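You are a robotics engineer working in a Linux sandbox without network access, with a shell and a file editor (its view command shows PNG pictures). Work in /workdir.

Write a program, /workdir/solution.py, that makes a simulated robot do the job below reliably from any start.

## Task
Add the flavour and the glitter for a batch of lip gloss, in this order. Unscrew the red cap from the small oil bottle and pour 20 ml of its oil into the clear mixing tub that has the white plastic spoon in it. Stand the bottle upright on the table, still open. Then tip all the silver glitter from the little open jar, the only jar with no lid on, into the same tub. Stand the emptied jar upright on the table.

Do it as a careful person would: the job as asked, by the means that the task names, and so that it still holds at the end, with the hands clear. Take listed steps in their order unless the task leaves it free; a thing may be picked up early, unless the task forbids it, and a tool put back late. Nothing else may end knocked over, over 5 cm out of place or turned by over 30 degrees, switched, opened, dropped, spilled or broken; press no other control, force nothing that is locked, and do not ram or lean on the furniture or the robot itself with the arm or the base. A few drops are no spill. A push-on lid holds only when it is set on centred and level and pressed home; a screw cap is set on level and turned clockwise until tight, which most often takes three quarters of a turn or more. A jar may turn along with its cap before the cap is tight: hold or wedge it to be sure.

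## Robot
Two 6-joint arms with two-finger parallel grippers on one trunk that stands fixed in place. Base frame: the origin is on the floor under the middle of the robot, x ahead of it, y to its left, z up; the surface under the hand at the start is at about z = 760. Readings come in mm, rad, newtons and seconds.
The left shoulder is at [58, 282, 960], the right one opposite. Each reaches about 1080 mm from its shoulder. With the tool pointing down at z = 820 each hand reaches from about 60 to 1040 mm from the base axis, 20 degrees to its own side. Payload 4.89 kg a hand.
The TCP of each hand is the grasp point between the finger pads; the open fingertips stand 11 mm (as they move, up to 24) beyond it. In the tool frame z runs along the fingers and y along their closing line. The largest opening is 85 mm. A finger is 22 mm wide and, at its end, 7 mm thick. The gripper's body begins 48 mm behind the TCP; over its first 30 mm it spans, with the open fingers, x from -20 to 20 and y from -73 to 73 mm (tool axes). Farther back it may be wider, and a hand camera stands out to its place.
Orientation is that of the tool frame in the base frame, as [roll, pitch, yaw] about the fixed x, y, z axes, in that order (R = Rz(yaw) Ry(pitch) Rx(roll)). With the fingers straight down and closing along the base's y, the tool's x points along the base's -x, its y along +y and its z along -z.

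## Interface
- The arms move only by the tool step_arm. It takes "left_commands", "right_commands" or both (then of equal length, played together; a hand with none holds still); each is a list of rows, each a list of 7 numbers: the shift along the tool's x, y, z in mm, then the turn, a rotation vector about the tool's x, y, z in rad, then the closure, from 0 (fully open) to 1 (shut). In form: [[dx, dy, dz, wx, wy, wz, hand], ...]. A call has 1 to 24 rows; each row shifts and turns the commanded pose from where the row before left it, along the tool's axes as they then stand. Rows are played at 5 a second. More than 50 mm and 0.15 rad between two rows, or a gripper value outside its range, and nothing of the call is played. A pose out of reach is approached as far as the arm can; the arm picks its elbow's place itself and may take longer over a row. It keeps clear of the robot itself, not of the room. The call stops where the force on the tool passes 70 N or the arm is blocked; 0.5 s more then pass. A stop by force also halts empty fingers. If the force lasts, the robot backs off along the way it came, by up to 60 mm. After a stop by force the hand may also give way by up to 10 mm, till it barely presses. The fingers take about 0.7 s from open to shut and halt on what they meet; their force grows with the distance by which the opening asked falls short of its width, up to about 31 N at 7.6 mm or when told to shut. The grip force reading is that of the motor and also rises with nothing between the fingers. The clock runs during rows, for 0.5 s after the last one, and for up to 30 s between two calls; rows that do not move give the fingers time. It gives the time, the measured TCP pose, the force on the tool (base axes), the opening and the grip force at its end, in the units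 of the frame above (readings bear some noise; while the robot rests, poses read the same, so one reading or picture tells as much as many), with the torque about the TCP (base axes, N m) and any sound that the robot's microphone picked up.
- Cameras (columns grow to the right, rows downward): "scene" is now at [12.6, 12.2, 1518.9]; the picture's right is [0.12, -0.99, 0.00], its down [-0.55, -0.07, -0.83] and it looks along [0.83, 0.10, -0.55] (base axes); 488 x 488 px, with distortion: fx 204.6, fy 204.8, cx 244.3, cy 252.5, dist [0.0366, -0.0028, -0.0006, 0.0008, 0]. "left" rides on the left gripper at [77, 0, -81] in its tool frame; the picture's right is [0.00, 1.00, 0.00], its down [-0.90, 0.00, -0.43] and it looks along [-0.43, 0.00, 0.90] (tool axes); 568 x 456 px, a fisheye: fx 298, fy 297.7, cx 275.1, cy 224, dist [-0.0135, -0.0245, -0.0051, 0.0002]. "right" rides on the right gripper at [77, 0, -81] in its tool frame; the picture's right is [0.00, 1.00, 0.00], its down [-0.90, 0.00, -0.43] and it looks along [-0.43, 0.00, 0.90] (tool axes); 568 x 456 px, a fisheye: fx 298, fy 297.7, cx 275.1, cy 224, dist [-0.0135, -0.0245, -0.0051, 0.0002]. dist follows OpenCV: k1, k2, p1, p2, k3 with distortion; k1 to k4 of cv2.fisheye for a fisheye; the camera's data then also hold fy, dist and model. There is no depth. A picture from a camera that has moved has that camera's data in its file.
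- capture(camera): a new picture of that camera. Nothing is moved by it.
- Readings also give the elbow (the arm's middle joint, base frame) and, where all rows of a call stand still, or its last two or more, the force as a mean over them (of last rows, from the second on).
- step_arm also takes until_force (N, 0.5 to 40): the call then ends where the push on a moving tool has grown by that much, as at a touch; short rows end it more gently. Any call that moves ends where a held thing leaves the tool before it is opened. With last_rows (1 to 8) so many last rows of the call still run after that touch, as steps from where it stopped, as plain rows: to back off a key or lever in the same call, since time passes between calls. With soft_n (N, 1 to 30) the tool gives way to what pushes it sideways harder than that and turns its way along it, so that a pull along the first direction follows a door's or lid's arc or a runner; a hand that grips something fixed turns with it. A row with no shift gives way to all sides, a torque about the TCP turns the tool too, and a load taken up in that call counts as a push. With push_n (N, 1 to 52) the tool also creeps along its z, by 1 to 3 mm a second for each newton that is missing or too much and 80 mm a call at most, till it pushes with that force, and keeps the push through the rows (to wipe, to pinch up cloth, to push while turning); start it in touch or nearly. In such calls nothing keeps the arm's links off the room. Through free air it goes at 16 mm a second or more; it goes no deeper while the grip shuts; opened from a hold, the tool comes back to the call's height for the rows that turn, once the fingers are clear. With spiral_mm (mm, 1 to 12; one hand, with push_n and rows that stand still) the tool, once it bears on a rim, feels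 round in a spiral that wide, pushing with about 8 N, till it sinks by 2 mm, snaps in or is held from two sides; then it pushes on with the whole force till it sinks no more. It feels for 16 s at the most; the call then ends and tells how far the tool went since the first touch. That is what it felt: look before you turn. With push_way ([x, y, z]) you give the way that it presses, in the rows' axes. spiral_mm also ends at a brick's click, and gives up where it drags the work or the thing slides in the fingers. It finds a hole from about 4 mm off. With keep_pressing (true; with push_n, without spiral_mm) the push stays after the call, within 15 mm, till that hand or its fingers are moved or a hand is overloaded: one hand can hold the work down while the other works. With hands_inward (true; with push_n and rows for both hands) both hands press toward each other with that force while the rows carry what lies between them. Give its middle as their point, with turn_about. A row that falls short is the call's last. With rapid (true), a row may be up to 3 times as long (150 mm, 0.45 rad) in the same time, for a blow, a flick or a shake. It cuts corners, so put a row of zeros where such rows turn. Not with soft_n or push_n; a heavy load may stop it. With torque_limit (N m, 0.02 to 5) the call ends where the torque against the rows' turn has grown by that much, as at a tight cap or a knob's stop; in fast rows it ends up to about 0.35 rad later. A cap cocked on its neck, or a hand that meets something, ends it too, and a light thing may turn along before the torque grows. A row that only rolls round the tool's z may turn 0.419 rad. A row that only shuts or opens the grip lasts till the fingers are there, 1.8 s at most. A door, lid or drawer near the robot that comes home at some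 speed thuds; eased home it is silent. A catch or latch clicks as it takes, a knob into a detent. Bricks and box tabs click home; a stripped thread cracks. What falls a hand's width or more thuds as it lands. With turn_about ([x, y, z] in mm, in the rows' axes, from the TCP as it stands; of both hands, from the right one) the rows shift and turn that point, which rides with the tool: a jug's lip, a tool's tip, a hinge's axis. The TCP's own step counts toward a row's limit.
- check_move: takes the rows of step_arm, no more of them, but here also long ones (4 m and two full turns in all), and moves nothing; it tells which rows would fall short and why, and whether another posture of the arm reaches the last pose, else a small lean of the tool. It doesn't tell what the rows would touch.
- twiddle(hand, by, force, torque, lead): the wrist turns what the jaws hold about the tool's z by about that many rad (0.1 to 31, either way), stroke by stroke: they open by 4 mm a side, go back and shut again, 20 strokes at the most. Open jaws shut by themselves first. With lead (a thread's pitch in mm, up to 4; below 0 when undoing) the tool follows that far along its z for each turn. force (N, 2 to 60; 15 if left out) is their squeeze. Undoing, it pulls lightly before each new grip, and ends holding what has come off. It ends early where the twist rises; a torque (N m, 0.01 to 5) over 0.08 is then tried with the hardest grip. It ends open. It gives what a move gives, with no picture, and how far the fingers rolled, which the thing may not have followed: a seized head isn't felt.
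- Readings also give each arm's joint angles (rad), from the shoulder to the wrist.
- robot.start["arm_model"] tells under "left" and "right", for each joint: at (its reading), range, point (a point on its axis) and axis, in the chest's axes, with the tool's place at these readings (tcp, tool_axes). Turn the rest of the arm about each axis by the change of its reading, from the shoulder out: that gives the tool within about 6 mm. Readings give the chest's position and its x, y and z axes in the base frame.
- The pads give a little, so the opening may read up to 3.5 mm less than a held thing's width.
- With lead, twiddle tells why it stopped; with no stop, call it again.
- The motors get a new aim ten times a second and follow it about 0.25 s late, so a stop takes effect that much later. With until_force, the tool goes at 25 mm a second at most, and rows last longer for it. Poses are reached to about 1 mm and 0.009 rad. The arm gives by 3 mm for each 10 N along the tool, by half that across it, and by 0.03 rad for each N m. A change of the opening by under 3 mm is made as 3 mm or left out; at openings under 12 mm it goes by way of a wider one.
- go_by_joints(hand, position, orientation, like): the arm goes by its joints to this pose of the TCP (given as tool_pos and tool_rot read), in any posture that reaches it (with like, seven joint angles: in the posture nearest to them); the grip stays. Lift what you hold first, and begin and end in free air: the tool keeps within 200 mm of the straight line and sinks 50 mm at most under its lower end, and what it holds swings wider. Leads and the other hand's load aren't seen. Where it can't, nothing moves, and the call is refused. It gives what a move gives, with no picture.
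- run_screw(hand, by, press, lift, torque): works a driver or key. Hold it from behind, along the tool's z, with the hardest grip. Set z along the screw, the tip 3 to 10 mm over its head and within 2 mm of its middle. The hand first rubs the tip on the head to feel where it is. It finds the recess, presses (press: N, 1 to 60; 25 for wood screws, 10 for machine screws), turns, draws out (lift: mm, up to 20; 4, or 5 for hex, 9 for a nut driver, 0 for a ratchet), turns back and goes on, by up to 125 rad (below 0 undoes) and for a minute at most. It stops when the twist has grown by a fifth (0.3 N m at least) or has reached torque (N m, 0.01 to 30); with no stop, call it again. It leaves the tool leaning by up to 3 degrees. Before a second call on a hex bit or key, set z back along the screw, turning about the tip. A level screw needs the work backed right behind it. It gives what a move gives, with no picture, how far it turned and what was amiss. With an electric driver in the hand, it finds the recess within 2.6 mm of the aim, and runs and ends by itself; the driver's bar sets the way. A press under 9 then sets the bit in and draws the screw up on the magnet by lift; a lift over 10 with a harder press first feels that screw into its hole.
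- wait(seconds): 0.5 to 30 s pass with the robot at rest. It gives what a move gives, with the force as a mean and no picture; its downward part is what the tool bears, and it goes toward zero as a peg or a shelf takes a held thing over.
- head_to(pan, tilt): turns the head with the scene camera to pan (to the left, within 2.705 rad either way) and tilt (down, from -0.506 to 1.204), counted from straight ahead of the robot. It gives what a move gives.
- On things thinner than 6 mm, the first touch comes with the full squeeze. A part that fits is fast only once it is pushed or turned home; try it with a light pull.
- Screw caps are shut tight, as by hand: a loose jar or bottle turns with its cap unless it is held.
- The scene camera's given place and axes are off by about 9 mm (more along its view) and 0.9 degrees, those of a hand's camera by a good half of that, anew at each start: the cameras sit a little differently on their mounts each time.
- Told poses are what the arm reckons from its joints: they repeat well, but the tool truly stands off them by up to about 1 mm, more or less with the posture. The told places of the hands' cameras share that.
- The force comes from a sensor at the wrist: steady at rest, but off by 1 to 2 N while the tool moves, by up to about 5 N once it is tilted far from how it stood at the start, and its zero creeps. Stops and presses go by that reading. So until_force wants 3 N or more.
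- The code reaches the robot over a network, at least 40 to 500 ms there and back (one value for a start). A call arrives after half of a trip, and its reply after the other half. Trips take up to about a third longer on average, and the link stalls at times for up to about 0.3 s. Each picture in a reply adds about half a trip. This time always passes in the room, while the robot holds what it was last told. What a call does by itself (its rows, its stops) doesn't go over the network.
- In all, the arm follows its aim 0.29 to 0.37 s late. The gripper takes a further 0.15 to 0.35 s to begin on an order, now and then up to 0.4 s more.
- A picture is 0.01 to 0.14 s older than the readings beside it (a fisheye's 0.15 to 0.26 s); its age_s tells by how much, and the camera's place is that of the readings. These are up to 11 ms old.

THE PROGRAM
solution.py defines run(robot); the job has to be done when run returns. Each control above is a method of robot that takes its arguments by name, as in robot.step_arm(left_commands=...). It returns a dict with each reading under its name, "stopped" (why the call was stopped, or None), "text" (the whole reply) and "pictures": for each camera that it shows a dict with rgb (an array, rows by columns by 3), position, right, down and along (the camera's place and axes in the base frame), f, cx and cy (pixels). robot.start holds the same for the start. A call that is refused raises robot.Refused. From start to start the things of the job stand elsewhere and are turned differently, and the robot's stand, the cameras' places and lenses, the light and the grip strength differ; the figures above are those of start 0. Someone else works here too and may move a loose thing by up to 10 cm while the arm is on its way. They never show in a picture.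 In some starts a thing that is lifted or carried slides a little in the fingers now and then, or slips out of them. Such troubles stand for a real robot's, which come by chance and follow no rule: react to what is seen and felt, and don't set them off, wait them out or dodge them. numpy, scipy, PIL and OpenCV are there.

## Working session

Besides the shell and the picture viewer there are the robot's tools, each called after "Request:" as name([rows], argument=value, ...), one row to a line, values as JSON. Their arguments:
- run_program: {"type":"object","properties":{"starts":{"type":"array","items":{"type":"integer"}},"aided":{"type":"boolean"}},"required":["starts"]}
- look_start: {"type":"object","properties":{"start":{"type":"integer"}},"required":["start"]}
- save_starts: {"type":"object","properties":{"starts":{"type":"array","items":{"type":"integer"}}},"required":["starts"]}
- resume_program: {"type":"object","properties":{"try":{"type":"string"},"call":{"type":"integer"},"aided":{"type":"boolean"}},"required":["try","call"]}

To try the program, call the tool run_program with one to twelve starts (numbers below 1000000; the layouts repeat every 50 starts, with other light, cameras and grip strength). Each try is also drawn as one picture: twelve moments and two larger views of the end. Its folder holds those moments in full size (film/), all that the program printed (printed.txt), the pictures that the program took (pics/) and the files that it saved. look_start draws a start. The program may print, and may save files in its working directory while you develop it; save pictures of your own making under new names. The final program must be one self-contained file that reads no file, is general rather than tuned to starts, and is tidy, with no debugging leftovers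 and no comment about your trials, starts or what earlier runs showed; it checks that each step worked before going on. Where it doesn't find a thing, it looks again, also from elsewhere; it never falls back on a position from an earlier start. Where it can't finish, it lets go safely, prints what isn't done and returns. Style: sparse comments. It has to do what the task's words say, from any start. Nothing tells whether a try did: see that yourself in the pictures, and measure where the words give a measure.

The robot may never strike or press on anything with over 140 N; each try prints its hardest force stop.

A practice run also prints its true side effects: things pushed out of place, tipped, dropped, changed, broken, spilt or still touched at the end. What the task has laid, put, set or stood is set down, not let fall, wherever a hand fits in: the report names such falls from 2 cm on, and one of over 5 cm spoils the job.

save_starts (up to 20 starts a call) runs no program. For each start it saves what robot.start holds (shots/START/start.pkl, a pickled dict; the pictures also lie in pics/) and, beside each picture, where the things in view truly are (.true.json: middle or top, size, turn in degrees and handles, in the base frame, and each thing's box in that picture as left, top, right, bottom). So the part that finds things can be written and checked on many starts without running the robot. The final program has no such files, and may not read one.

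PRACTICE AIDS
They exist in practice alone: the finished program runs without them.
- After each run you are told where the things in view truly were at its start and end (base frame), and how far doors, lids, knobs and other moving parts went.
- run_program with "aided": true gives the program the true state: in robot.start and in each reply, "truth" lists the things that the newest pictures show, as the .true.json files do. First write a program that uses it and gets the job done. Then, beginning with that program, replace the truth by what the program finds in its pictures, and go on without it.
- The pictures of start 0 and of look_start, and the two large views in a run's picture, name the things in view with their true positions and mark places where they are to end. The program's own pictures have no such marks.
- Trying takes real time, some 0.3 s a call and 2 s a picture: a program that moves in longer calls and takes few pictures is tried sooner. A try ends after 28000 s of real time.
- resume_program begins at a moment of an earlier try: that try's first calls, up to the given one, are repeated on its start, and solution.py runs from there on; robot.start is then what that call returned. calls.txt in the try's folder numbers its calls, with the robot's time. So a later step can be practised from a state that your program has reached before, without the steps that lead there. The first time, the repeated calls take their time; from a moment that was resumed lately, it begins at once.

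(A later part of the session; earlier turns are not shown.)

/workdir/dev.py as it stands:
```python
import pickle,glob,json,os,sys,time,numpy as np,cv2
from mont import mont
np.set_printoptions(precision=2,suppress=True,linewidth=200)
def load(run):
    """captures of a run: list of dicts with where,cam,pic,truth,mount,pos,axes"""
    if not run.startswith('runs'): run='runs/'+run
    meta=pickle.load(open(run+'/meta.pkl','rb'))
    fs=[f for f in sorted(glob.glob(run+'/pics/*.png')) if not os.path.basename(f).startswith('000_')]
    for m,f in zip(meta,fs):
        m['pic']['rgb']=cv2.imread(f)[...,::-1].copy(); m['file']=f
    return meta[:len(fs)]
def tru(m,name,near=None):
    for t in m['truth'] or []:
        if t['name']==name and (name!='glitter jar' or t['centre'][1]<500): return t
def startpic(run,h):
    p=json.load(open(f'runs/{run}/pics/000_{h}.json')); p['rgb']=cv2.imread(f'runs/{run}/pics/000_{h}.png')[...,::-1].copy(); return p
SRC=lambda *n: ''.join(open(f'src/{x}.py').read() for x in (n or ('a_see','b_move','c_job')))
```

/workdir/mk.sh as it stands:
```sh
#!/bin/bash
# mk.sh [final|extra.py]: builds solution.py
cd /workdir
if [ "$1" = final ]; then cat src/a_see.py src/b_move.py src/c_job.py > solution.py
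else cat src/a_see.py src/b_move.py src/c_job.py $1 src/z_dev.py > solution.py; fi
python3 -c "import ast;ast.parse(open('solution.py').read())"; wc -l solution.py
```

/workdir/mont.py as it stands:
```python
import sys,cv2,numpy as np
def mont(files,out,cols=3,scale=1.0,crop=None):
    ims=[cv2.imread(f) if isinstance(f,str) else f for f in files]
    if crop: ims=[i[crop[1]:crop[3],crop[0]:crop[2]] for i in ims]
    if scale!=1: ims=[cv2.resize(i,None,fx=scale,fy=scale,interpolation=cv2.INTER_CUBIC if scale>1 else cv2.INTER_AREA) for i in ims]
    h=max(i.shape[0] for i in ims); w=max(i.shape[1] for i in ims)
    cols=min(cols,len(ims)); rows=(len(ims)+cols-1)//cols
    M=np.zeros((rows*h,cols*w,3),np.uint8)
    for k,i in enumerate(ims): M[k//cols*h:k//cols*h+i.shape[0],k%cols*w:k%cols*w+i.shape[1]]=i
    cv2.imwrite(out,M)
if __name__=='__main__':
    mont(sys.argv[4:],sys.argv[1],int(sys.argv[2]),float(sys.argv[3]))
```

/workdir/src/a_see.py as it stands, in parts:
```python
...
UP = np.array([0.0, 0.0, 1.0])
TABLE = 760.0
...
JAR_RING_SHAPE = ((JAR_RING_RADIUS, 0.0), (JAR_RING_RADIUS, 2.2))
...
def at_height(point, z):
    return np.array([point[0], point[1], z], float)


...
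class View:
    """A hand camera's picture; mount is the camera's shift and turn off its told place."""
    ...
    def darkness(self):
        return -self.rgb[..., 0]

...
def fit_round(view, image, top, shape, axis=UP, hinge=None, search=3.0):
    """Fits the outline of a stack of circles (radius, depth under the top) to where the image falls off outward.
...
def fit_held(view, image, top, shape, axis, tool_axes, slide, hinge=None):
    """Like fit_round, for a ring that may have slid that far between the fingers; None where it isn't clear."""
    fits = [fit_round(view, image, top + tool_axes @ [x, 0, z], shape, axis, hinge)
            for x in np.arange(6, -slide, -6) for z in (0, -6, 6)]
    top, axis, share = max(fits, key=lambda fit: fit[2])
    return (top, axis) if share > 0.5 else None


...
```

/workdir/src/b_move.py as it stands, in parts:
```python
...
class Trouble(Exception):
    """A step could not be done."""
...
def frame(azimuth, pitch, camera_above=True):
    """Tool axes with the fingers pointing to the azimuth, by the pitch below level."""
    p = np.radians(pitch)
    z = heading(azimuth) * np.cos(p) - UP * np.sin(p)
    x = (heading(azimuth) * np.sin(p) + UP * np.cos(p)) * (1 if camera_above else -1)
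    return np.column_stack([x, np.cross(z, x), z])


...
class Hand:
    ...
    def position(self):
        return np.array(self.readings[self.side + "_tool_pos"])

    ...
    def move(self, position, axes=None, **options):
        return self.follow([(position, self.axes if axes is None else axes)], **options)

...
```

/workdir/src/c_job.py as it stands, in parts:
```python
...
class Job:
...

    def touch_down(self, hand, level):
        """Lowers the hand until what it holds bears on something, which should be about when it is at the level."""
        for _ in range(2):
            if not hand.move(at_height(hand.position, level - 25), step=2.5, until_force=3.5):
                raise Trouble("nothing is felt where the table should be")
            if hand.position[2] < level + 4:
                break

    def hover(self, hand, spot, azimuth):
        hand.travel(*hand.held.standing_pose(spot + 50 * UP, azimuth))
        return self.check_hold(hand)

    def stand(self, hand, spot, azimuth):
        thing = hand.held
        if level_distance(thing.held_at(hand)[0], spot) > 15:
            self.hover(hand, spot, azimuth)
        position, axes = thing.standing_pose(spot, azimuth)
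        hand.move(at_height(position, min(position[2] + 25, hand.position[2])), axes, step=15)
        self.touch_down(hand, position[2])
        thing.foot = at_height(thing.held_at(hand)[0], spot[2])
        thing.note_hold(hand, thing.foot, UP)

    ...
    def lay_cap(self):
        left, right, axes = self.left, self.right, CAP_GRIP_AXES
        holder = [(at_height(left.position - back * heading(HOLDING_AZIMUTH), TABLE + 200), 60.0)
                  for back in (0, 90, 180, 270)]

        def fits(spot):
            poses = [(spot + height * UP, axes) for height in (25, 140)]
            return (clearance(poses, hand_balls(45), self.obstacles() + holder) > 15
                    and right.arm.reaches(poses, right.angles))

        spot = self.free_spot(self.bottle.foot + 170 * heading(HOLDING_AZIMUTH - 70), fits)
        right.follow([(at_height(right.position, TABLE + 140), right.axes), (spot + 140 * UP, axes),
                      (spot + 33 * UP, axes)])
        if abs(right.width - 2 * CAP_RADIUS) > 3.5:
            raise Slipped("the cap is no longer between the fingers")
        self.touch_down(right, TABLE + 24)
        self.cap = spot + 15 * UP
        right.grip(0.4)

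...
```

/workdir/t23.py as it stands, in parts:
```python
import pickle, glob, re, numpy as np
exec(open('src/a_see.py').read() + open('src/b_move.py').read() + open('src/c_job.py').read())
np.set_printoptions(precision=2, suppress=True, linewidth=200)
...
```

Request:
run_program(starts=[3916,5022,5123,5224,5325,5427,5528,5629,5702,5805,5909,6014], aided=false)

```text
start 3916: the program ran to its end; ended at 317 s after 171 calls; force stops 0; side effects: none; picture: runs/027_start3916/film.png
truly, at the start (base frame, mm): cherry oil bottle middle [707.0, 275.0, 806.0], turned 93.0 degrees; mixing tub middle [960.0, -50.0, 799.0], turned -76.0 degrees; work table top [975.0, -100.0, 760.0], turned -90.0 degrees; glitter jar middle [750.0, -30.0, 776.0], turned 100.0 degrees; lid middle [707.0, 275.0, 849.0], turned 93.0 degrees
truly, at the end (base frame, mm): cherry oil bottle middle [650.0, 279.0, 806.0], turned 90.0 degrees; mixing tub middle [960.0, -50.0, 799.0], turned -76.0 degrees; work table top [975.0, -100.0, 760.0], turned -90.0 degrees; glitter jar middle [709.0, -70.0, 776.0], turned 98.0 degrees; lid middle [700.0, -400.0, 764.0], turned -90.0 degrees; kitchen scale tare button middle [874.0, 305.0, 779.0], slid to -0.0 (shut 0.0, open 2.0); lid middle [880.0, 600.0, 791.0], turned -87.0 degrees
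truly, parts that move: kitchen scale tare button slides from 0 (shut) to 2 (open) mm: -0 at the start, -0 to -0 on the way, -0 at the end; blue pouch zip turns from 0 (shut) to 70 (open) degrees: -0 at the start, -0 to -0 on the way, -0 at the end; red pouch zip turns from 0 (shut) to 70 (open) degrees: -0 at the start, -0 to -0 on the way, -0 at the end; oil pump slides from 0 (shut) to 13 (open) mm: -0 at the start, -0 to -0 on the way, -0 at the end; purple pouch zip turns from 0 (shut) to 70 (open) degrees: -0 at the start, -0 to -0 on the way, -0 at the end
Oil poured: 20 g by the scale, about 22 ml.
Done.
t 316.6 weights 50 30 tilt 93.3

start 5022: the program ran to its end; ended at 272 s after 172 calls; force stops 0; side effects: none; picture: runs/027_start5022/film.png
truly, at the start (base frame, mm): cherry oil bottle middle [603.0, -56.0, 806.0], turned -12.0 degrees; mixing tub middle [860.0, -50.0, 799.0], turned -76.0 degrees; work table top [875.0, -100.0, 760.0], turned -90.0 degrees; glitter jar middle [669.0, -74.0, 776.0], turned -166.0 degrees; lid middle [603.0, -56.0, 849.0], turned -12.0 degrees; lid middle [600.0, -400.0, 764.0], turned -90.0 degrees
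truly, at the end (base frame, mm): cherry oil bottle middle [650.0, 278.0, 806.0], turned 17.0 degrees; mixing tub middle [860.0, -50.0, 799.0], turned -76.0 degrees; work table top [875.0, -100.0, 760.0], turned -90.0 degrees; glitter jar middle [651.0, -123.0, 776.0], turned -169.0 degrees; lid middle [600.0, -400.0, 764.0], turned -90.0 degrees; kitchen scale tare button middle [774.0, 305.0, 779.0], slid to -0.0 (shut 0.0, open 2.0); lid middle [780.0, 600.0, 791.0], turned -87.0 degrees; pigment pouch middle [811.0, -481.0, 763.0], turned -86.0 degrees; lid middle [890.0, 560.0, 849.0], turned -81.0 degrees; pigment pouch middle [808.0, -588.0, 763.0], turned -93.0 degrees; red pouch zip middle [852.0, -478.0, 763.0], turned to -0.0 degrees (shut 0.0, open 70.0); kitchen scale middle [860.0, 360.0, 769.0], turned -90.0 degrees; vanilla oil bottle middle [890.0, 560.0, 806.0], turned -81.0 degrees; purple pouch zip middle [849.0, -590.0, 763.0], turned to -0.0 degrees (shut 0.0, open 70.0)
truly, parts that move: kitchen scale tare button slides from 0 (shut) to 2 (open) mm: -0 at the start, -0 to -0 on the way, -0 at the end; blue pouch zip turns from 0 (shut) to 70 (open) degrees: -0 at the start, -0 to -0 on the way, -0 at the end; red pouch zip turns from 0 (shut) to 70 (open) degrees: -0 at the start, -0 to -0 on the way, -0 at the end; purple pouch zip turns from 0 (shut) to 70 (open) degrees: -0 at the start, -0 to -0 on the way, -0 at the end; oil pump slides from 0 (shut) to 13 (open) mm: -0 at the start, -0 to -0 on the way, -0 at the end
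Oil poured: 19 g by the scale, about 21 ml.
Done.
t 271.5 weights 51 32 tilt 92.61290322580646

start 5123: the program ran to its end; ended at 308 s after 202 calls; force stops 0; side effects: none; picture: runs/027_start5123/film.png
truly, at the start (base frame, mm): cherry oil bottle middle [626.0, 363.0, 806.0], turned 179.0 degrees; mixing tub middle [960.0, 0.0, 799.0], turned -76.0 degrees; glitter jar middle [626.0, -236.0, 776.0], turned 9.0 degrees; lid middle [626.0, 363.0, 849.0], turned 179.0 degrees
truly, at the end (base frame, mm): cherry oil bottle middle [654.0, 276.0, 806.0], turned 173.0 degrees; mixing tub middle [960.0, 0.0, 799.0], turned -76.0 degrees; work table top [975.0, -50.0, 760.0], turned -90.0 degrees; glitter jar middle [681.0, -214.0, 776.0], turned 4.0 degrees; lid middle [700.0, -350.0, 764.0], turned -90.0 degrees; kitchen scale tare button middle [874.0, 355.0, 779.0], slid to -0.0 (shut 0.0, open 2.0); pigment pouch middle [911.0, -431.0, 763.0], turned -86.0 degrees
truly, parts that move: kitchen scale tare button slides from 0 (shut) to 2 (open) mm: -0 at the start, -0 to -0 on the way, -0 at the end; blue pouch zip turns from 0 (shut) to 70 (open) degrees: -0 at the start, -0 to -0 on the way, -0 at the end; red pouch zip turns from 0 (shut) to 70 (open) degrees: -0 at the start, -0 to -0 on the way, -0 at the end; purple pouch zip turns from 0 (shut) to 70 (open) degrees: -0 at the start, -0 to -0 on the way, -0 at the end; oil pump slides from 0 (shut) to 13 (open) mm: -0 at the start, -0 to -0 on the way, -0 at the end
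Oil poured: 18 g by the scale, about 20 ml.
Trying again: the jar slipped out of the fingers.
Done.
t 308.3 weights 50 32 tilt 93.3

start 5224: the program ran to its end; ended at 225 s after 159 calls; force stops 0; side effects: glitter silver is still touched; picture: runs/027_start5224/film.png
truly, at the start (base frame, mm): cherry oil bottle middle [672.0, -82.0, 806.0], turned -178.0 degrees; mixing tub middle [910.0, 0.0, 799.0], turned -76.0 degrees; work table top [925.0, -50.0, 760.0], turned -90.0 degrees; glitter jar middle [590.0, 13.0, 776.0], turned -94.0 degrees; lid middle [672.0, -82.0, 849.0], turned -178.0 degrees; kitchen scale tare button middle [824.0, 355.0, 779.0], slid to -0.0 (shut 0.0, open 2.0)
truly, at the end (base frame, mm): cherry oil bottle middle [652.0, 277.0, 806.0], turned 152.0 degrees; mixing tub middle [910.0, 0.0, 799.0], turned -76.0 degrees; work table top [925.0, -50.0, 760.0], turned -90.0 degrees; glitter jar middle [575.0, 64.0, 784.0], turned -89.0 degrees; lid middle [704.0, -71.0, 767.0], turned 178.0 degrees; plastic spoon middle [913.0, 30.0, 804.0], turned -137.0 degrees; pigment pouch middle [889.0, -140.0, 768.0], turned -42.0 degrees; kitchen scale tare button middle [824.0, 355.0, 779.0], slid to -0.0 (shut 0.0, open 2.0); blue pouch zip middle [917.0, -109.0, 768.0], turned to -0.0 degrees (shut 0.0, open 70.0); lid middle [650.0, -350.0, 764.0], turned -90.0 degrees; work towel middle [978.0, -50.0, 763.0], its own corners [[788.0, 251.0, 763.0], [788.0, -349.0, 763.0], [1169.0, -350.0, 763.0], [1168.0, 250.0, 763.0]], 100% lying open; lid middle [830.0, 650.0, 791.0], turned -87.0 degrees; glitter jar middle [830.0, 650.0, 776.0], turned -87.0 degrees; kitchen scale middle [910.0, 410.0, 769.0], turned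 -90.0 degrees
truly, parts that move: kitchen scale tare button slides from 0 (shut) to 2 (open) mm: -0 at the start, -0 to -0 on the way, -0 at the end; blue pouch zip turns from 0 (shut) to 70 (open) degrees: -0 at the start, -0 to -0 on the way, -0 at the end; red pouch zip turns from 0 (shut) to 70 (open) degrees: -0 at the start, -0 to -0 on the way, -0 at the end; purple pouch zip turns from 0 (shut) to 70 (open) degrees: -0 at the start, -0 to -0 on the way, -0 at the end; alcohol spray trigger turns from 0 (shut) to 20 (open) degrees: -0 at the start, -0 to -0 on the way, -0 at the end; oil pump slides from 0 (shut) to 13 (open) mm: -0 at the start, -0 to -0 on the way, -0 at the end
Oil poured: 18 g by the scale, about 20 ml.
Stopped: nothing is felt where the table should be. Not done: tip in the glitter, stand the jar on the table.
While letting go: nothing is felt where the table should be.
t 225.2 weights 51 33 tilt 92.61290322580646

start 5325: the program ran to its end; ended at 269 s after 172 calls; force stops 0; side effects: none; picture: runs/027_start5325/film.png
truly, at the start (base frame, mm): cherry oil bottle middle [673.0, -27.0, 806.0], turned -46.0 degrees; mixing tub middle [960.0, 0.0, 799.0], turned -76.0 degrees; work table top [975.0, -50.0, 760.0], turned -90.0 degrees; glitter jar middle [802.0, -257.0, 776.0], turned 114.0 degrees; lid middle [700.0, -350.0, 764.0], turned -90.0 degrees; lid middle [673.0, -27.0, 849.0], turned -46.0 degrees
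truly, at the end (base frame, mm): cherry oil bottle middle [653.0, 277.0, 806.0], turned -33.0 degrees; mixing tub middle [960.0, 0.0, 799.0], turned -76.0 degrees; work table top [975.0, -50.0, 760.0], turned -90.0 degrees; glitter jar middle [782.0, -310.0, 776.0], turned 110.0 degrees; lid middle [700.0, -350.0, 764.0], turned -90.0 degrees; kitchen scale tare button middle [874.0, 355.0, 779.0], slid to -0.0 (shut 0.0, open 2.0); pigment pouch middle [911.0, -431.0, 763.0], turned -86.0 degrees
truly, parts that move: kitchen scale tare button slides from 0 (shut) to 2 (open) mm: -0 at the start, -0 to -0 on the way, -0 at the end; blue pouch zip turns from 0 (shut) to 70 (open) degrees: -0 at the start, -0 to -0 on the way, -0 at the end; red pouch zip turns from 0 (shut) to 70 (open) degrees: -0 at the start, -0 to -0 on the way, -0 at the end; purple pouch zip turns from 0 (shut) to 70 (open) degrees: -0 at the start, -0 to -0 on the way, -0 at the end; oil pump slides from 0 (shut) to 13 (open) mm: -0 at the start, -0 to -0 on the way, -0 at the end
Oil poured: 20 g by the scale, about 22 ml.
Done.
t 268.8 weights 52 32 tilt 91.96774193548387

start 5427: the program ran to its end; ended at 433 s after 268 calls; force stops 0; side effects: glitter silver tipped; picture: runs/027_start5427/film.png
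truly, at the start (base frame, mm): cherry oil bottle middle [694.0, 336.0, 806.0], turned 10.0 degrees; mixing tub middle [960.0, -50.0, 799.0], turned -76.0 degrees; work table top [975.0, -100.0, 760.0], turned -90.0 degrees; glitter jar middle [673.0, 14.0, 776.0], turned -23.0 degrees; lid middle [694.0, 336.0, 849.0], turned 10.0 degrees; kitchen scale tare button middle [874.0, 305.0, 779.0], slid to -0.0 (shut 0.0, open 2.0)
truly, at the end (base frame, mm): 
truly, parts that move: kitchen scale tare button slides from 0 (shut) to 2 (open) mm: -0 at the start, -0 to -0 on the way, -0 at the end; blue pouch zip turns from 0 (shut) to 70 (open) degrees: -0 at the start, -0 to -0 on the way, -0 at the end; red pouch zip turns from 0 (shut) to 70 (open) degrees: -0 at the start, -0 to -0 on the way, -0 at the end; oil pump slides from 0 (shut) to 13 (open) mm: -0 at the start, -0 to -0 on the way, -0 at the end; purple pouch zip turns from 0 (shut) to 70 (open) degrees: -0 at the start, -0 to -0 on the way, -0 at the end
Oil poured: 19 g by the scale, about 21 ml.
Trying again: the jar slipped out of the fingers.
Stopped: the jar doesn't stay put in the fingers. Not done: tip in the glitter, stand the jar on the table.
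t 432.6 weights 50 31 tilt 93.3

start 5528: the program ran to its end; ended at 285 s after 171 calls; force stops 0; side effects: none; picture: runs/027_start5528/film.png
truly, at the start (base frame, mm): cherry oil bottle middle [786.0, 75.0, 806.0], turned -63.0 degrees; mixing tub middle [960.0, -50.0, 799.0], turned -76.0 degrees; work table top [975.0, -100.0, 760.0], turned -90.0 degrees; glitter jar middle [706.0, -96.0, 776.0], turned -29.0 degrees; lid middle [786.0, 75.0, 849.0], turned -63.0 degrees
truly, at the end (base frame, mm): cherry oil bottle middle [652.0, 278.0, 806.0], turned -53.0 degrees; mixing tub middle [960.0, -50.0, 799.0], turned -76.0 degrees; work table top [975.0, -100.0, 760.0], turned -90.0 degrees; glitter jar middle [716.0, -148.0, 776.0], turned -34.0 degrees; lid middle [700.0, -400.0, 764.0], turned -90.0 degrees; kitchen scale tare button middle [874.0, 305.0, 779.0], slid to -0.0 (shut 0.0, open 2.0); lid middle [880.0, 600.0, 791.0], turned -87.0 degrees
truly, parts that move: kitchen scale tare button slides from 0 (shut) to 2 (open) mm: -0 at the start, -0 to -0 on the way, -0 at the end; blue pouch zip turns from 0 (shut) to 70 (open) degrees: -0 at the start, -0 to -0 on the way, -0 at the end; red pouch zip turns from 0 (shut) to 70 (open) degrees: -0 at the start, -0 to -0 on the way, -0 at the end; oil pump slides from 0 (shut) to 13 (open) mm: -0 at the start, -0 to -0 on the way, -0 at the end; purple pouch zip turns from 0 (shut) to 70 (open) degrees: -0 at the start, -0 to -0 on the way, -0 at the end
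Oil poured: 18 g by the scale, about 20 ml.
Done.
t 284.7 weights 50 32 tilt 93.3

start 5629: the program ran to its end; ended at 264 s after 172 calls; force stops 0; side effects: none; picture: runs/027_start5629/film.png
truly, at the start (base frame, mm): cherry oil bottle middle [706.0, 93.0, 806.0], turned -45.0 degrees; mixing tub middle [860.0, 50.0, 799.0], turned -76.0 degrees; work table top [875.0, 0.0, 760.0], turned -90.0 degrees; glitter jar middle [630.0, -39.0, 776.0], turned -67.0 degrees; lid middle [600.0, -300.0, 764.0], turned -90.0 degrees; lid middle [706.0, 93.0, 849.0], turned -45.0 degrees
truly, at the end (base frame, mm): cherry oil bottle middle [652.0, 278.0, 806.0], turned -53.0 degrees; mixing tub middle [860.0, 50.0, 799.0], turned -76.0 degrees; work table top [875.0, 0.0, 760.0], turned -90.0 degrees; glitter jar middle [579.0, -51.0, 776.0], turned -65.0 degrees; lid middle [600.0, -300.0, 764.0], turned -90.0 degrees; kitchen scale tare button middle [774.0, 405.0, 779.0], slid to -0.0 (shut 0.0, open 2.0); pigment pouch middle [808.0, -488.0, 763.0], turned -93.0 degrees; pigment pouch middle [811.0, -381.0, 763.0], turned -86.0 degrees; kitchen scale middle [860.0, 460.0, 769.0], turned -90.0 degrees; purple pouch zip middle [850.0, -490.0, 763.0], turned to -0.0 degrees (shut 0.0, open 70.0); red pouch zip middle [852.0, -378.0, 763.0], turned to -0.0 degrees (shut 0.0, open 70.0); mini spatula middle [780.0, -657.0, 763.0], turned -95.0 degrees; lid middle [567.0, 92.0, 767.0], turned -16.0 degrees; lid middle [890.0, 660.0, 849.0], turned -81.0 degrees
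truly, parts that move: kitchen scale tare button slides from 0 (shut) to 2 (open) mm: -0 at the start, -0 to -0 on the way, -0 at the end; blue pouch zip turns from 0 (shut) to 70 (open) degrees: -0 at the start, -0 to -0 on the way, -0 at the end; purple pouch zip turns from 0 (shut) to 70 (open) degrees: -0 at the start, -0 to -0 on the way, -0 at the end; red pouch zip turns from 0 (shut) to 70 (open) degrees: -0 at the start, -0 to -0 on the way, -0 at the end; alcohol spray trigger turns from 0 (shut) to 20 (open) degrees: -0 at the start, -0 to -0 on the way, -0 at the end; filler lever turns from 0 (shut) to 50 (open) degrees: -0 at the start, -0 to -0 on the way, -0 at the end; oil pump slides from 0 (shut) to 13 (open) mm: -0 at the start, -0 to -0 on the way, -0 at the end
Oil poured: 19 g by the scale, about 21 ml.
Done.
t 263.6 weights 50 31 tilt 93.3

start 5702: the program ran to its end; ended at 291 s after 171 calls; force stops 0; side effects: none; picture: runs/027_start5702/film.png
truly, at the start (base frame, mm): cherry oil bottle middle [640.0, 288.0, 806.0], turned -58.0 degrees; mixing tub middle [860.0, 50.0, 799.0], turned -76.0 degrees; work table top [875.0, 0.0, 760.0], turned -90.0 degrees; glitter jar middle [691.0, -179.0, 776.0], turned -131.0 degrees; lid middle [640.0, 288.0, 849.0], turned -58.0 degrees; lid middle [600.0, -300.0, 764.0], turned -90.0 degrees; kitchen scale tare button middle [774.0, 405.0, 779.0], slid to -0.0 (shut 0.0, open 2.0)
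truly, at the end (base frame, mm): cherry oil bottle middle [659.0, 241.0, 806.0], turned -76.0 degrees; mixing tub middle [860.0, 50.0, 799.0], turned -76.0 degrees; work table top [875.0, 0.0, 760.0], turned -90.0 degrees; glitter jar middle [679.0, -232.0, 776.0], turned -135.0 degrees; lid middle [600.0, -300.0, 764.0], turned -90.0 degrees; kitchen scale tare button middle [774.0, 405.0, 779.0], slid to -0.0 (shut 0.0, open 2.0); pigment pouch middle [808.0, -488.0, 763.0], turned -93.0 degrees; pigment pouch middle [811.0, -381.0, 763.0], turned -86.0 degrees; kitchen scale middle [860.0, 460.0, 769.0], turned -90.0 degrees; purple pouch zip middle [850.0, -490.0, 763.0], turned to -0.0 degrees (shut 0.0, open 70.0); red pouch zip middle [852.0, -378.0, 763.0], turned to -0.0 degrees (shut 0.0, open 70.0); mini spatula middle [780.0, -657.0, 763.0], turned -95.0 degrees; lid middle [890.0, 660.0, 849.0], turned -81.0 degrees
truly, parts that move: kitchen scale tare button slides from 0 (shut) to 2 (open) mm: -0 at the start, -0 to -0 on the way, -0 at the end; blue pouch zip turns from 0 (shut) to 70 (open) degrees: -0 at the start, -0 to -0 on the way, -0 at the end; red pouch zip turns from 0 (shut) to 70 (open) degrees: -0 at the start, -0 to -0 on the way, -0 at the end; purple pouch zip turns from 0 (shut) to 70 (open) degrees: -0 at the start, -0 to -0 on the way, -0 at the end; alcohol spray trigger turns from 0 (shut) to 20 (open) degrees: -0 at the start, -0 to -0 on the way, -0 at the end; filler lever turns from 0 (shut) to 50 (open) degrees: -0 at the start, -0 to -0 on the way, -0 at the end; oil pump slides from 0 (shut) to 13 (open) mm: -0 at the start, -0 to -0 on the way, -0 at the end
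Oil poured: 19 g by the scale, about 21 ml.
Done.
t 290.9 weights 51 32 tilt 92.61290322580646

start 5805: the program ran to its end; ended at 280 s after 175 calls; force stops 0; side effects: none; picture: runs/027_start5805/film.png
truly, at the start (base frame, mm): cherry oil bottle middle [514.0, 336.0, 806.0], turned 21.0 degrees; mixing tub middle [860.0, 0.0, 799.0], turned -76.0 degrees; work table top [875.0, -50.0, 760.0], turned -90.0 degrees; glitter jar middle [517.0, -116.0, 776.0], turned -144.0 degrees; lid middle [514.0, 336.0, 849.0], turned 21.0 degrees; kitchen scale tare button middle [774.0, 355.0, 779.0], slid to -0.0 (shut 0.0, open 2.0); kitchen scale middle [860.0, 410.0, 769.0], turned -90.0 degrees; lid middle [890.0, 610.0, 849.0], turned -81.0 degrees; lid middle [780.0, 650.0, 791.0], turned -87.0 degrees
truly, at the end (base frame, mm): cherry oil bottle middle [650.0, 278.0, 806.0], turned -21.0 degrees; mixing tub middle [860.0, 0.0, 799.0], turned -76.0 degrees; work table top [875.0, -50.0, 760.0], turned -90.0 degrees; glitter jar middle [578.0, -130.0, 776.0], turned -148.0 degrees; lid middle [600.0, -350.0, 764.0], turned -90.0 degrees; kitchen scale tare button middle [774.0, 355.0, 779.0], slid to -0.0 (shut 0.0, open 2.0); pigment pouch middle [811.0, -431.0, 763.0], turned -86.0 degrees; pigment pouch middle [808.0, -538.0, 763.0], turned -93.0 degrees; lid middle [780.0, 650.0, 791.0], turned -87.0 degrees; kitchen scale middle [860.0, 410.0, 769.0], turned -90.0 degrees; red pouch zip middle [853.0, -428.0, 763.0], turned to -0.0 degrees (shut 0.0, open 70.0); purple pouch zip middle [850.0, -540.0, 763.0], turned to -0.0 degrees (shut 0.0, open 70.0)
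truly, parts that move: kitchen scale tare button slides from 0 (shut) to 2 (open) mm: -0 at the start, -0 to -0 on the way, -0 at the end; blue pouch zip turns from 0 (shut) to 70 (open) degrees: -0 at the start, -0 to -0 on the way, -0 at the end; red pouch zip turns from 0 (shut) to 70 (open) degrees: -0 at the start, -0 to -0 on the way, -0 at the end; purple pouch zip turns from 0 (shut) to 70 (open) degrees: -0 at the start, -0 to -0 on the way, -0 at the end; alcohol spray trigger turns from 0 (shut) to 20 (open) degrees: -0 at the start, -0 to -0 on the way, -0 at the end; oil pump slides from 0 (shut) to 13 (open) mm: -0 at the start, -0 to -0 on the way, -0 at the end
Oil poured: 19 g by the scale, about 21 ml.
Done.
t 279.6 weights 51 32 tilt 92.61290322580646

start 5909: the program ran to its end; ended at 325 s after 172 calls; force stops 0; side effects: none; picture: runs/027_start5909/film.png
truly, at the start (base frame, mm): cherry oil bottle middle [530.0, -65.0, 806.0], turned -82.0 degrees; mixing tub middle [860.0, 0.0, 799.0], turned -76.0 degrees; work table top [875.0, -50.0, 760.0], turned -90.0 degrees; glitter jar middle [602.0, -241.0, 776.0], turned -119.0 degrees; lid middle [530.0, -65.0, 849.0], turned -82.0 degrees; lid middle [600.0, -350.0, 764.0], turned -90.0 degrees
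truly, at the end (base frame, mm): cherry oil bottle middle [651.0, 278.0, 806.0], turned -59.0 degrees; mixing tub middle [860.0, 0.0, 799.0], turned -76.0 degrees; work table top [875.0, -50.0, 760.0], turned -90.0 degrees; glitter jar middle [648.0, -213.0, 776.0], turned -117.0 degrees; lid middle [600.0, -350.0, 764.0], turned -90.0 degrees; kitchen scale tare button middle [774.0, 355.0, 779.0], slid to -0.0 (shut 0.0, open 2.0); pigment pouch middle [811.0, -431.0, 763.0], turned -86.0 degrees; pigment pouch middle [808.0, -538.0, 763.0], turned -93.0 degrees; lid middle [780.0, 650.0, 791.0], turned -87.0 degrees; red pouch zip middle [853.0, -428.0, 763.0], turned to -0.0 degrees (shut 0.0, open 70.0); kitchen scale middle [860.0, 410.0, 769.0], turned -90.0 degrees; glitter jar middle [780.0, 650.0, 776.0], turned -87.0 degrees; purple pouch zip middle [850.0, -540.0, 763.0], turned to -0.0 degrees (shut 0.0, open 70.0); lid middle [890.0, 610.0, 849.0], turned -81.0 degrees; vanilla oil bottle middle [890.0, 610.0, 806.0], turned -81.0 degrees
truly, parts that move: kitchen scale tare button slides from 0 (shut) to 2 (open) mm: -0 at the start, -0 to -0 on the way, -0 at the end; blue pouch zip turns from 0 (shut) to 70 (open) degrees: -0 at the start, -0 to -0 on the way, -0 at the end; red pouch zip turns from 0 (shut) to 70 (open) degrees: -0 at the start, -0 to -0 on the way, -0 at the end; purple pouch zip turns from 0 (shut) to 70 (open) degrees: -0 at the start, -0 to -0 on the way, -0 at the end; alcohol spray trigger turns from 0 (shut) to 20 (open) degrees: -0 at the start, -0 to -0 on the way, -0 at the end; oil pump slides from 0 (shut) to 13 (open) mm: -0 at the start, -0 to -0 on the way, -0 at the end
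Oil poured: 18 g by the scale, about 20 ml.
Done.
t 325.1 weights 52 34 tilt 91.96774193548387

start 6014: the program ran to its end; ended at 358 s after 195 calls; force stops 0; side effects: none; picture: runs/027_start6014/film.png
truly, at the start (base frame, mm): cherry oil bottle middle [648.0, -18.0, 806.0], turned 179.0 degrees; mixing tub middle [860.0, 0.0, 799.0], turned -76.0 degrees; work table top [875.0, -50.0, 760.0], turned -90.0 degrees; glitter jar middle [570.0, 52.0, 776.0], turned 145.0 degrees; lid middle [648.0, -18.0, 849.0], turned 179.0 degrees; lid middle [600.0, -350.0, 764.0], turned -90.0 degrees
truly, at the end (base frame, mm): cherry oil bottle middle [653.0, 279.0, 806.0], turned 177.0 degrees; mixing tub middle [860.0, 0.0, 799.0], turned -76.0 degrees; work table top [875.0, -50.0, 760.0], turned -90.0 degrees; glitter jar middle [559.0, 101.0, 776.0], turned 148.0 degrees; lid middle [600.0, -350.0, 764.0], turned -90.0 degrees; kitchen scale tare button middle [774.0, 355.0, 779.0], slid to -0.0 (shut 0.0, open 2.0); pigment pouch middle [811.0, -431.0, 763.0], turned -86.0 degrees; pigment pouch middle [808.0, -538.0, 763.0], turned -93.0 degrees; red pouch zip middle [852.0, -428.0, 763.0], turned to -0.0 degrees (shut 0.0, open 70.0); kitchen scale middle [860.0, 410.0, 769.0], turned -90.0 degrees; purple pouch zip middle [850.0, -540.0, 763.0], turned to -0.0 degrees (shut 0.0, open 70.0)
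truly, parts that move: kitchen scale tare button slides from 0 (shut) to 2 (open) mm: -0 at the start, -0 to -0 on the way, -0 at the end; blue pouch zip turns from 0 (shut) to 70 (open) degrees: -0 at the start, -0 to -0 on the way, -0 at the end; red pouch zip turns from 0 (shut) to 70 (open) degrees: -0 at the start, -0 to -0 on the way, -0 at the end; purple pouch zip turns from 0 (shut) to 70 (open) degrees: -0 at the start, -0 to -0 on the way, -0 at the end; alcohol spray trigger turns from 0 (shut) to 20 (open) degrees: -0 at the start, -0 to -0 on the way, -0 at the end; oil pump slides from 0 (shut) to 13 (open) mm: -0 at the start, -0 to -0 on the way, -0 at the end
Oil poured: 18 g by the scale, about 20 ml.
Done.
t 357.6 weights 49 31 tilt 94.05
```

```bash
cd /workdir; for s in 5224 5427 5123; do echo "== $s"; grep -A2000 -m1 "pour_glitter>come_over_tub>take>grasp>grip" runs/027_start$s/log.txt | sed 's/pour_glitter>come_over_tub>//; s/stopped in row/stop/; s/array//g' | cut -c1-125 | head -22; done
```

```text
== 5224
210.0 r take>grasp>grip n1 [584.4, 10.1, 782.1] w40.3 F[0.4, -0.8, 1.4] 
211.5 r take>move n4 [583.9, 9.9, 812.5] w40.3 F[0.4, -1.2, 0.7] 
  PIC 41 right take>check_hold {}
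     = fit_held (([592.22 ,  16.382, 782.627]), ([0.001, 0.001, 1.   ]))
212.6 r take>stand>move n1 [581.6, 5.9, 812.5] w40.3 F[0.6, -0.5, 1.0] 
215.3 r take>stand>touch_down>move n10 [582.0, 5.4, 787.7] w40.3 F[0.8, -0.9, 1.0] 
218.4 r let_go>stand>hover>travel n12 [569.9, 60.7, 863.1] w40.3 F[0.8, -0.8, 0.9] 
  PIC 42 right let_go>stand>hover>check_hold {}
     = fit_held (([577.705,  68.237, 831.898]), ([-0.001,  0.001,  1.   ]))
219.7 r let_go>stand>move n2 [569.9, 61.0, 839.0] w40.3 F[0.9, -1.2, 1.5] 
224.3 r let_go>stand>touch_down>move n20 [570.0, 60.7, 789.6] w40.3 F[0.4, -0.8, 1.2] 
225.2 l let_go>park>travel n1 [560.2, 429.6, 1049.5] w85.3 F[0.2, 1.0, -1.6] 
== 5427
248.9 r take>grasp>grip n1 [669.3, 9.6, 781.4] w41.0 F[-1.9, -2.1, -1.0] 
250.6 r take>move n4 [669.7, 9.6, 811.7] w41.0 F[-1.7, -1.7, -1.9] 
  PIC 41 right take>check_hold {}
     = fit_held (([674.446,  11.684, 814.602]), ([-0.004,  0.006,  1.   ]))
255.4 l watch_tub>look_at>travel n10 [862.3, 146.0, 955.1] w85.0 F[0.0, -0.5, 0.1] 
  PIC 42 left watch_tub>look_at {}
     = find_tub [960. -52. 830.]
260.8 r travel n18 [950.6, -58.9, 924.9] w41.0 F[-2.3, -2.1, -2.4] 
  PIC 43 right check_hold {}
     = fit_held (([954.242, -57.45 , 928.972]), ([-0.34 , -0.019,  0.94 ]))
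264.6 r pour_glitter>come_over_tub n11 [954.6, -66.6, 912.8] w41.0 F[-2.1, -2.1, -2.9] 
  PIC 44 left pour_glitter>come_over_tub {}
     = find_tub [960. -50. 830.]
270.9 r pour_glitter n22 [955.4, -58.7, 932.4] w41.0 F[-1.9, -2.4, -2.9] 
274.2 l pour_glitter>wait n0 [862.3, 145.9, 955.0] w85.0 F[0.2, -0.4, -0.2] 
279.9 r pour_glitter n24 [950.9, -58.9, 891.9] w41.0 F[-1.9, -2.6, -1.4] 
281.0 r pour_glitter n1 [950.8, -57.7, 890.0] w41.0 F[-1.3, -2.1, -1.9] 
284.8 l pour_glitter>park>travel n10 [559.8, 429.6, 1049.3] w85.0 F[-1.9, 1.3, 0.7] 
290.1 r pour_glitter>hover>travel n20 [622.1, 28.0, 829.6] w29.9 F[-2.2, -1.3, -1.6] stop 20 (right hand): the held thing lef
291.4 l pour_glitter>hover>travel>wait n0 [560.9, 429.7, 1049.3] w85.0 F[-2.0, 1.5, 0.6] 
293.3 r take>grasp>grip n1 [622.1, 28.3, 829.9] w85.3 F[-2.3, -1.7, -1.5] 
295.5 r take>grasp>close_in>move n5 [568.0, -61.5, 845.0] w85.3 F[-1.5, -1.4, -1.8] 
== 5123
242.0 r take>grasp>grip n1 [621.4, -238.4, 782.4] w39.9 F[0.9, 2.5, -0.7] 
243.6 r take>move n4 [621.6, -238.5, 812.6] w39.5 F[1.1, 2.2, -1.0] 
  PIC 46 right take>check_hold {}
     = fit_held (([ 623.384, -237.834,  813.879]), ([ 0.002, -0.005,  1.   ]))
247.6 l watch_tub>look_at>travel n9 [851.6, 189.6, 955.0] w84.7 F[1.0, -1.8, 1.2] 
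  PIC 47 left watch_tub>look_at {}
     = find_tub [960.   0. 830.]
249.9 r travel n23 [620.5, -238.4, 925.0] w16.7 F[1.6, 2.4, -0.7] stop 5 (right hand): the held thing left the tool; the comm
251.1 l travel>wait n0 [851.6, 189.5, 955.1] w84.7 F[0.8, -1.7, 1.3] 
252.8 r take>grasp>grip n1 [620.6, -238.3, 924.8] w85.1 F[1.4, 2.6, -0.8] 
255.0 r take>grasp>close_in>travel n6 [502.9, -277.7, 846.1] w85.1 F[0.9, 2.5, -0.7] 
  PIC 48 right take>grasp>close_in {}
     = find_jar (([ 635.457, -236.837,  760.   ]), 0.9368825331330299)
257.1 r take>grasp>close_in>move n4 [588.5, -252.0, 804.6] w85.1 F[0.9, 2.3, -0.7] 
  PIC 49 right take>grasp>close_in {}
     = find_jar (([ 635.354, -236.654,  760.   ]), 0.9821732835844159)
258.8 r take>grasp>close_in>move n2 [630.9, -237.6, 781.7] w85.1 F[1.0, 2.3, -0.8] 
  PIC 50 right take>grasp>close_in {}
     = find_jar (([ 635.389, -236.856,  760.   ]), 0.96512770652771)
261.8 r take>grasp>grip n1 [630.9, -237.7, 781.5] w40.3 F[1.2, 2.3, -0.4] 
263.4 r take>move n4 [630.3, -237.7, 811.8] w40.3 F[1.4, 2.6, -1.3] 
  PIC 51 right take>check_hold {}
```

```bash
cd /workdir && python3 - <<'EOF'
from dev import *
a=load('027_start5224'); b=load('027_start5427')
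ims=[a[39],a[40],a[41],b[42],b[44],b[46]]
out=np.vstack([np.hstack([m['pic']['rgb'][100:456,84:484] for m in ims[i:i+3]]) for i in (0,3)])
cv2.imwrite('pics/jar_fail.png',out[...,::-1]); print([m['where'][-30:] for m in ims])
EOF
grep -A2000 -m1 "hover>travel>wait" runs/027_start5427/log.txt | sed 's/pour_glitter>come_over_tub>//; s/stopped in row/stop/; s/array//g' | grep -v PIC | cut -c1-110 | sed -n 3,20p
```

```text
['e_over_tub>take>grasp>close_in', '>come_over_tub>take>check_hold', 'let_go>stand>hover>check_hold', 'itter>come_over_tub>check_hold', 'e_over_tub>take>grasp>close_in', 'e_over_tub>take>grasp>close_in']
295.5 r take>grasp>close_in>move n5 [568.0, -61.5, 845.0] w85.3 F[-1.5, -1.4, -1.8] 
     = find_jar (([656.365, -26.447, 760.   ]), 0.9827898740768433)
297.3 r take>grasp>close_in>move n1 [567.2, -61.9, 846.0] w85.3 F[-1.8, -1.1, -1.4] 
298.9 r take>grasp>close_in>move n2 [548.3, -98.5, 844.8] w85.3 F[-1.8, -1.5, -0.8] 
     = find_jar (([655.701, -28.918, 760.   ]), 0.9822883009910583)
301.4 r take>grasp>close_in>move n4 [614.5, -56.4, 804.6] w85.3 F[-1.8, -2.0, -1.0] 
     = find_jar (([657.933, -27.952, 760.   ]), 0.9355398621410131)
303.7 r take>grasp>close_in>move n3 [653.4, -30.8, 782.8] w85.3 F[-2.4, -1.7, -0.9] 
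     = find_jar (([660.886, -26.371, 760.   ]), 0.8627263167873025)
306.8 r take>grasp>grip n1 [653.3, -30.9, 782.9] w41.0 F[-2.4, -1.8, -0.7] 
308.5 r take>move n4 [653.9, -30.8, 812.3] w41.0 F[-1.2, -1.5, -2.1] 
     = fit_held (([667.76 , -22.962, 798.71 ]), ([ 0.   , -0.001,  1.   ]))
310.2 r take>stand>move n1 [647.6, -35.1, 812.3] w41.0 F[-1.3, -1.6, -1.6] 
314.1 r take>stand>touch_down>move n17 [647.8, -34.8, 782.8] w41.0 F[-1.5, -1.4, -0.5] stop 15 (right hand): t
316.0 r take>release>grip n1 [647.7, -34.8, 782.7] w85.3 F[-2.0, -1.7, -1.6] 
317.9 r take>release>move n5 [543.4, -103.5, 846.4] w85.3 F[-1.6, -1.5, -1.5] 
     = find_jar (([650.837, -33.699, 760.   ]), 0.9766637086868286)
320.1 r take>grasp>close_in>move n1 [542.6, -104.5, 845.4] w85.3 F[-1.1, -1.6, -1.2] 
```

View /workdir/pics/jar_fail.png

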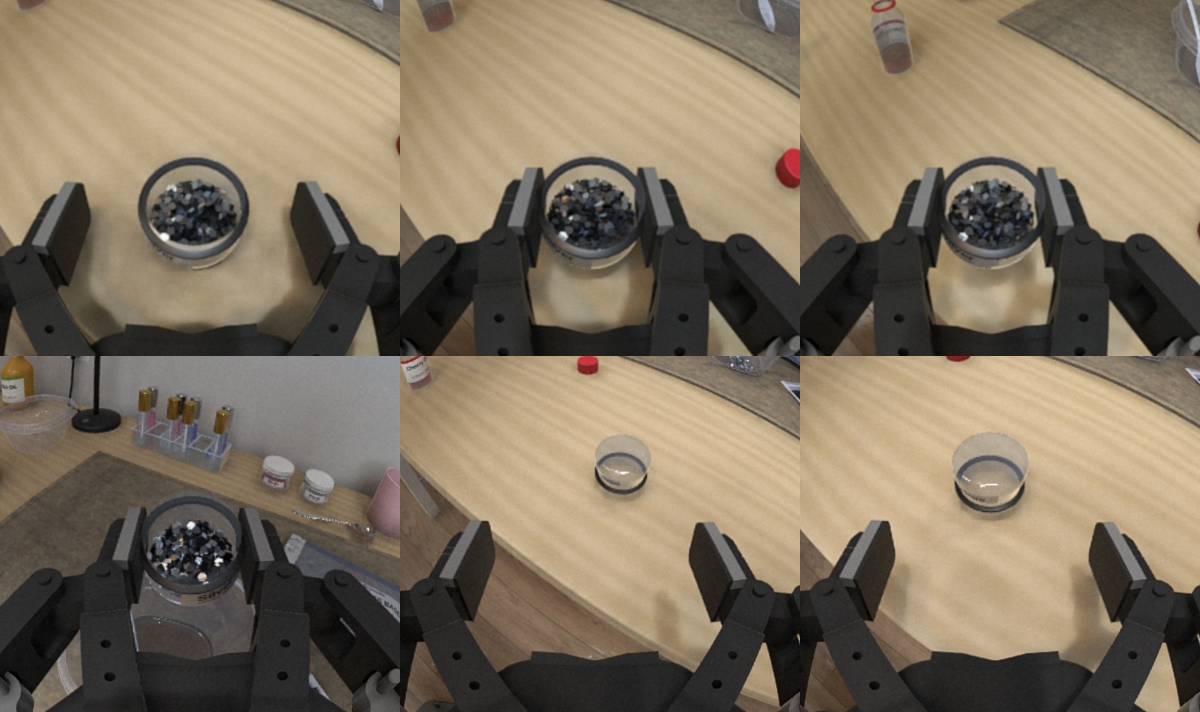

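```bash
cd /workdir && cat > t32.py <<'EOF'
from dev import *
exec(SRC('a_see','b_move'))
from multiprocessing import Pool
def do(run):
    out=[]
    for m in load(run):
        if m['cam']=='right' and m['where'].endswith('check_hold'):
            v=View(m['pic'],m['mount']); f=frame(0,27); ax=m['axes']
            axis=ax@(UP@f); top=m['pos']+ax@(np.array([5,0,0.8])@f)
            img=v.darkness()
            fits=[fit_round(v,img,top+ax@[x,0,z],JAR_RING_SHAPE,axis) for x in np.arange(6,-20,-6) for z in (0,-6,6)]
            out.append((run,m['file'][-13:],[(f@((t-top)@ax),s) for t,_,s in fits]))
    return out
if __name__=='__main__':
    with Pool(2) as p: res=sum(p.map(do,sorted(glob.glob('runs/02[2-7]_*'))),[])
    pickle.dump(res,open('t32.pkl','wb'))
EOF
python3 t32.py; python3 - <<'EOF'
import pickle,numpy as np
np.set_printoptions(precision=1,suppress=True,linewidth=200)
res=pickle.load(open('/workdir/t32.pkl','rb')); print(len(res))
good=[];rival=[]
for run,f,fits in res:
    d,s=max(fits,key=lambda x:x[1])
    far=[x for x in fits if np.linalg.norm(x[0]-d)>8]
    d2,s2=max(far,key=lambda x:x[1]) if far else (np.zeros(3),0)
    if np.linalg.norm(d)>6 or s-s2<0.05: print(run[5:],f,d,round(s,2),'| rival',d2,round(s2,2))
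    else: good.append(s); rival.append(s2)
print(np.percentile(good,[0,5,50,95])*100,np.percentile(rival,[5,50,95,100])*100)
EOF
```

```text
218
022_start314 219_right.png [-1.1 -0.1 -1.4] 0.61 | rival [ -2.1   0.1 -10.4] 0.56
024_start1374 182_right.png [-3.3  1.8  3.2] 0.56 | rival [  3.3  -0.5 -33.8] 0.56
024_start2058 172_right.png [-2.5 -0.7 -7. ] 0.67 | rival [ -0.5   0.2 -39.6] 0.44
024_start2058 176_right.png [ -4.3  -0.6 -13.5] 0.58 | rival [-9.4 -1.1 -3.6] 0.42
025_start1879 185_right.png [ -0.3   0.6 -21.9] 0.64 | rival [-10.3   0.3  -2.3] 0.31
025_start1879 187_right.png [ -0.5   0.8 -21.5] 0.66 | rival [-9.9  0.4 -3. ] 0.3
025_start1879 190_right.png [  0.2   0.1 -21.6] 0.67 | rival [ -8.5  -0.8 -23.2] 0.36
025_start1879 225_right.png [-0.5  0.4 -7.4] 0.67 | rival [-6.   0.6  1.7] 0.44
025_start920 186_right.png [-2.1 -0.6 -6. ] 0.64 | rival [  4.1  -1.1 -17. ] 0.41
025_start920 198_right.png [ -1.6  -0.6 -10.4] 0.59 | rival [-4.2 -0.7  7.5] 0.38
027_start5224 178_right.png [  5.6  -0.3 -30.5] 0.56 | rival [-1.1 -0.8  2.4] 0.52
027_start5224 184_right.png [-1.  -0.2  2.5] 0.55 | rival [  0.5   1.2 -21.6] 0.55
027_start5427 215_right.png [ 10.9  -1.1 -14.4] 0.81 | rival [-1.1  0.3 -4.9] 0.39
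027_start5427 231_right.png [ 10.3  -1.  -13.6] 0.8 | rival [  7.4  -0.2 -43.9] 0.52
027_start5427 248_right.png [ 10.5  -1.5 -14. ] 0.8 | rival [  7.8  -0.3 -43.9] 0.48
027_start5427 264_right.png [ 10.3  -1.  -13.8] 0.8 | rival [  7.3   0.4 -43.1] 0.56
027_start5427 280_right.png [ 10.2  -1.2 -13.9] 0.81 | rival [  6.7   0.2 -43.4] 0.45
027_start5427 302_right.png [ 10.4  -1.4 -13.3] 0.78 | rival [  4.5  -2.1 -37.7] 0.39
027_start6014 224_right.png [-1.1  0.4 -8.5] 0.64 | rival [  2.3   0.3 -26.9] 0.47
[50.  54.7 64.1 73.4] [34.4 43.8 53.1 56.2]
```

```bash
cd /workdir && python3 - <<'EOF'
p='src/a_see.py'; s=open(p).read()
old='''    top, axis, share = max(fits, key=lambda fit: fit[2])
    return (top, axis) if share > 0.5 else None
'''
new='''    fits = [fit for fit in fits if fit[2] > 0.45 and np.linalg.norm(fit[0] - top) < slide + 6]
    return max(fits, key=lambda fit: fit[2] - 0.004 * np.linalg.norm(fit[0] - top))[:2] if fits else None
'''
assert old in s; open(p,'w').write(s.replace(old,new))
p='src/c_job.py'; s=open(p).read()
old=s[s.index("    def touch_down"):s.index("    def hover")]
new='''    def touch_down(self, hand, level, lowest):
        """Lowers the hand until what it holds bears on something, which should be about when it is at the level."""
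        for _ in range(2):
            if not hand.move(at_height(hand.position, lowest), step=2.5, until_force=3.5):
                raise Trouble("nothing is felt where the table should be")
            if hand.position[2] < level + 4:
                break

'''
s=s.replace(old,new)
s=s.replace("self.touch_down(hand, position[2])","self.touch_down(hand, position[2], spot[2] + thing.grip_height - 25)")
s=s.replace("self.touch_down(right, TABLE + 24)","self.touch_down(right, TABLE + 24, TABLE)")
open(p,'w').write(s)
EOF
python3 - <<'EOF'
import pickle,numpy as np
np.set_printoptions(precision=1,suppress=True,linewidth=200)
res=pickle.load(open('/workdir/t32.pkl','rb'))
n=0
for run,f,fits in res:
    fits=[x for x in fits if x[1]>0.45 and np.linalg.norm(x[0])<26]
    if not fits: print('none',run,f); continue
    d,s=max(fits,key=lambda x:x[1]-0.004*np.linalg.norm(x[0]))
    if np.linalg.norm(d)>6: print(run[5:],f,d,round(s,2))
EOF
cd /workdir; grep -n "until_force" src/*.py
```

```text
024_start2058 172_right.png [-2.5 -0.7 -7. ] 0.67
024_start2058 176_right.png [ -4.3  -0.6 -13.5] 0.58
025_start1879 185_right.png [ -0.3   0.6 -21.9] 0.64
025_start1879 187_right.png [ -0.5   0.8 -21.5] 0.66
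025_start1879 190_right.png [  0.2   0.1 -21.5] 0.67
025_start1879 225_right.png [-0.5  0.4 -7.4] 0.67
025_start920 186_right.png [-2.1 -0.6 -6. ] 0.64
025_start920 198_right.png [ -1.6  -0.6 -10.4] 0.59
027_start5427 215_right.png [ 10.8  -1.  -14.3] 0.81
027_start5427 231_right.png [ 10.3  -1.  -13.6] 0.8
027_start5427 248_right.png [ 10.5  -1.5 -14. ] 0.8
027_start5427 264_right.png [ 10.3  -1.  -13.8] 0.8
027_start5427 280_right.png [ 10.2  -1.2 -13.9] 0.81
027_start5427 302_right.png [ 10.4  -1.4 -13.3] 0.78
027_start6014 224_right.png [-1.1  0.4 -8.5] 0.64
src/b_move.py:152:        """Plays rows; tells whether the touch asked for with until_force ended them."""
src/b_move.py:158:            if stopped and "until_force" in options:
src/c_job.py:273:            if not hand.move(at_height(hand.position, lowest), step=2.5, until_force=3.5):
src/c_job.py:338:            if stroke >= 4 and not right.move(right.position + 14 * UP, step=2.5, until_force=6):
```

```bash
cd /workdir && ./mk.sh && awk 'length>120' src/[abc]*.py; mkdir -p bak/028 && cp src/*.py bak/028/
```

```text
1216 solution.py
```

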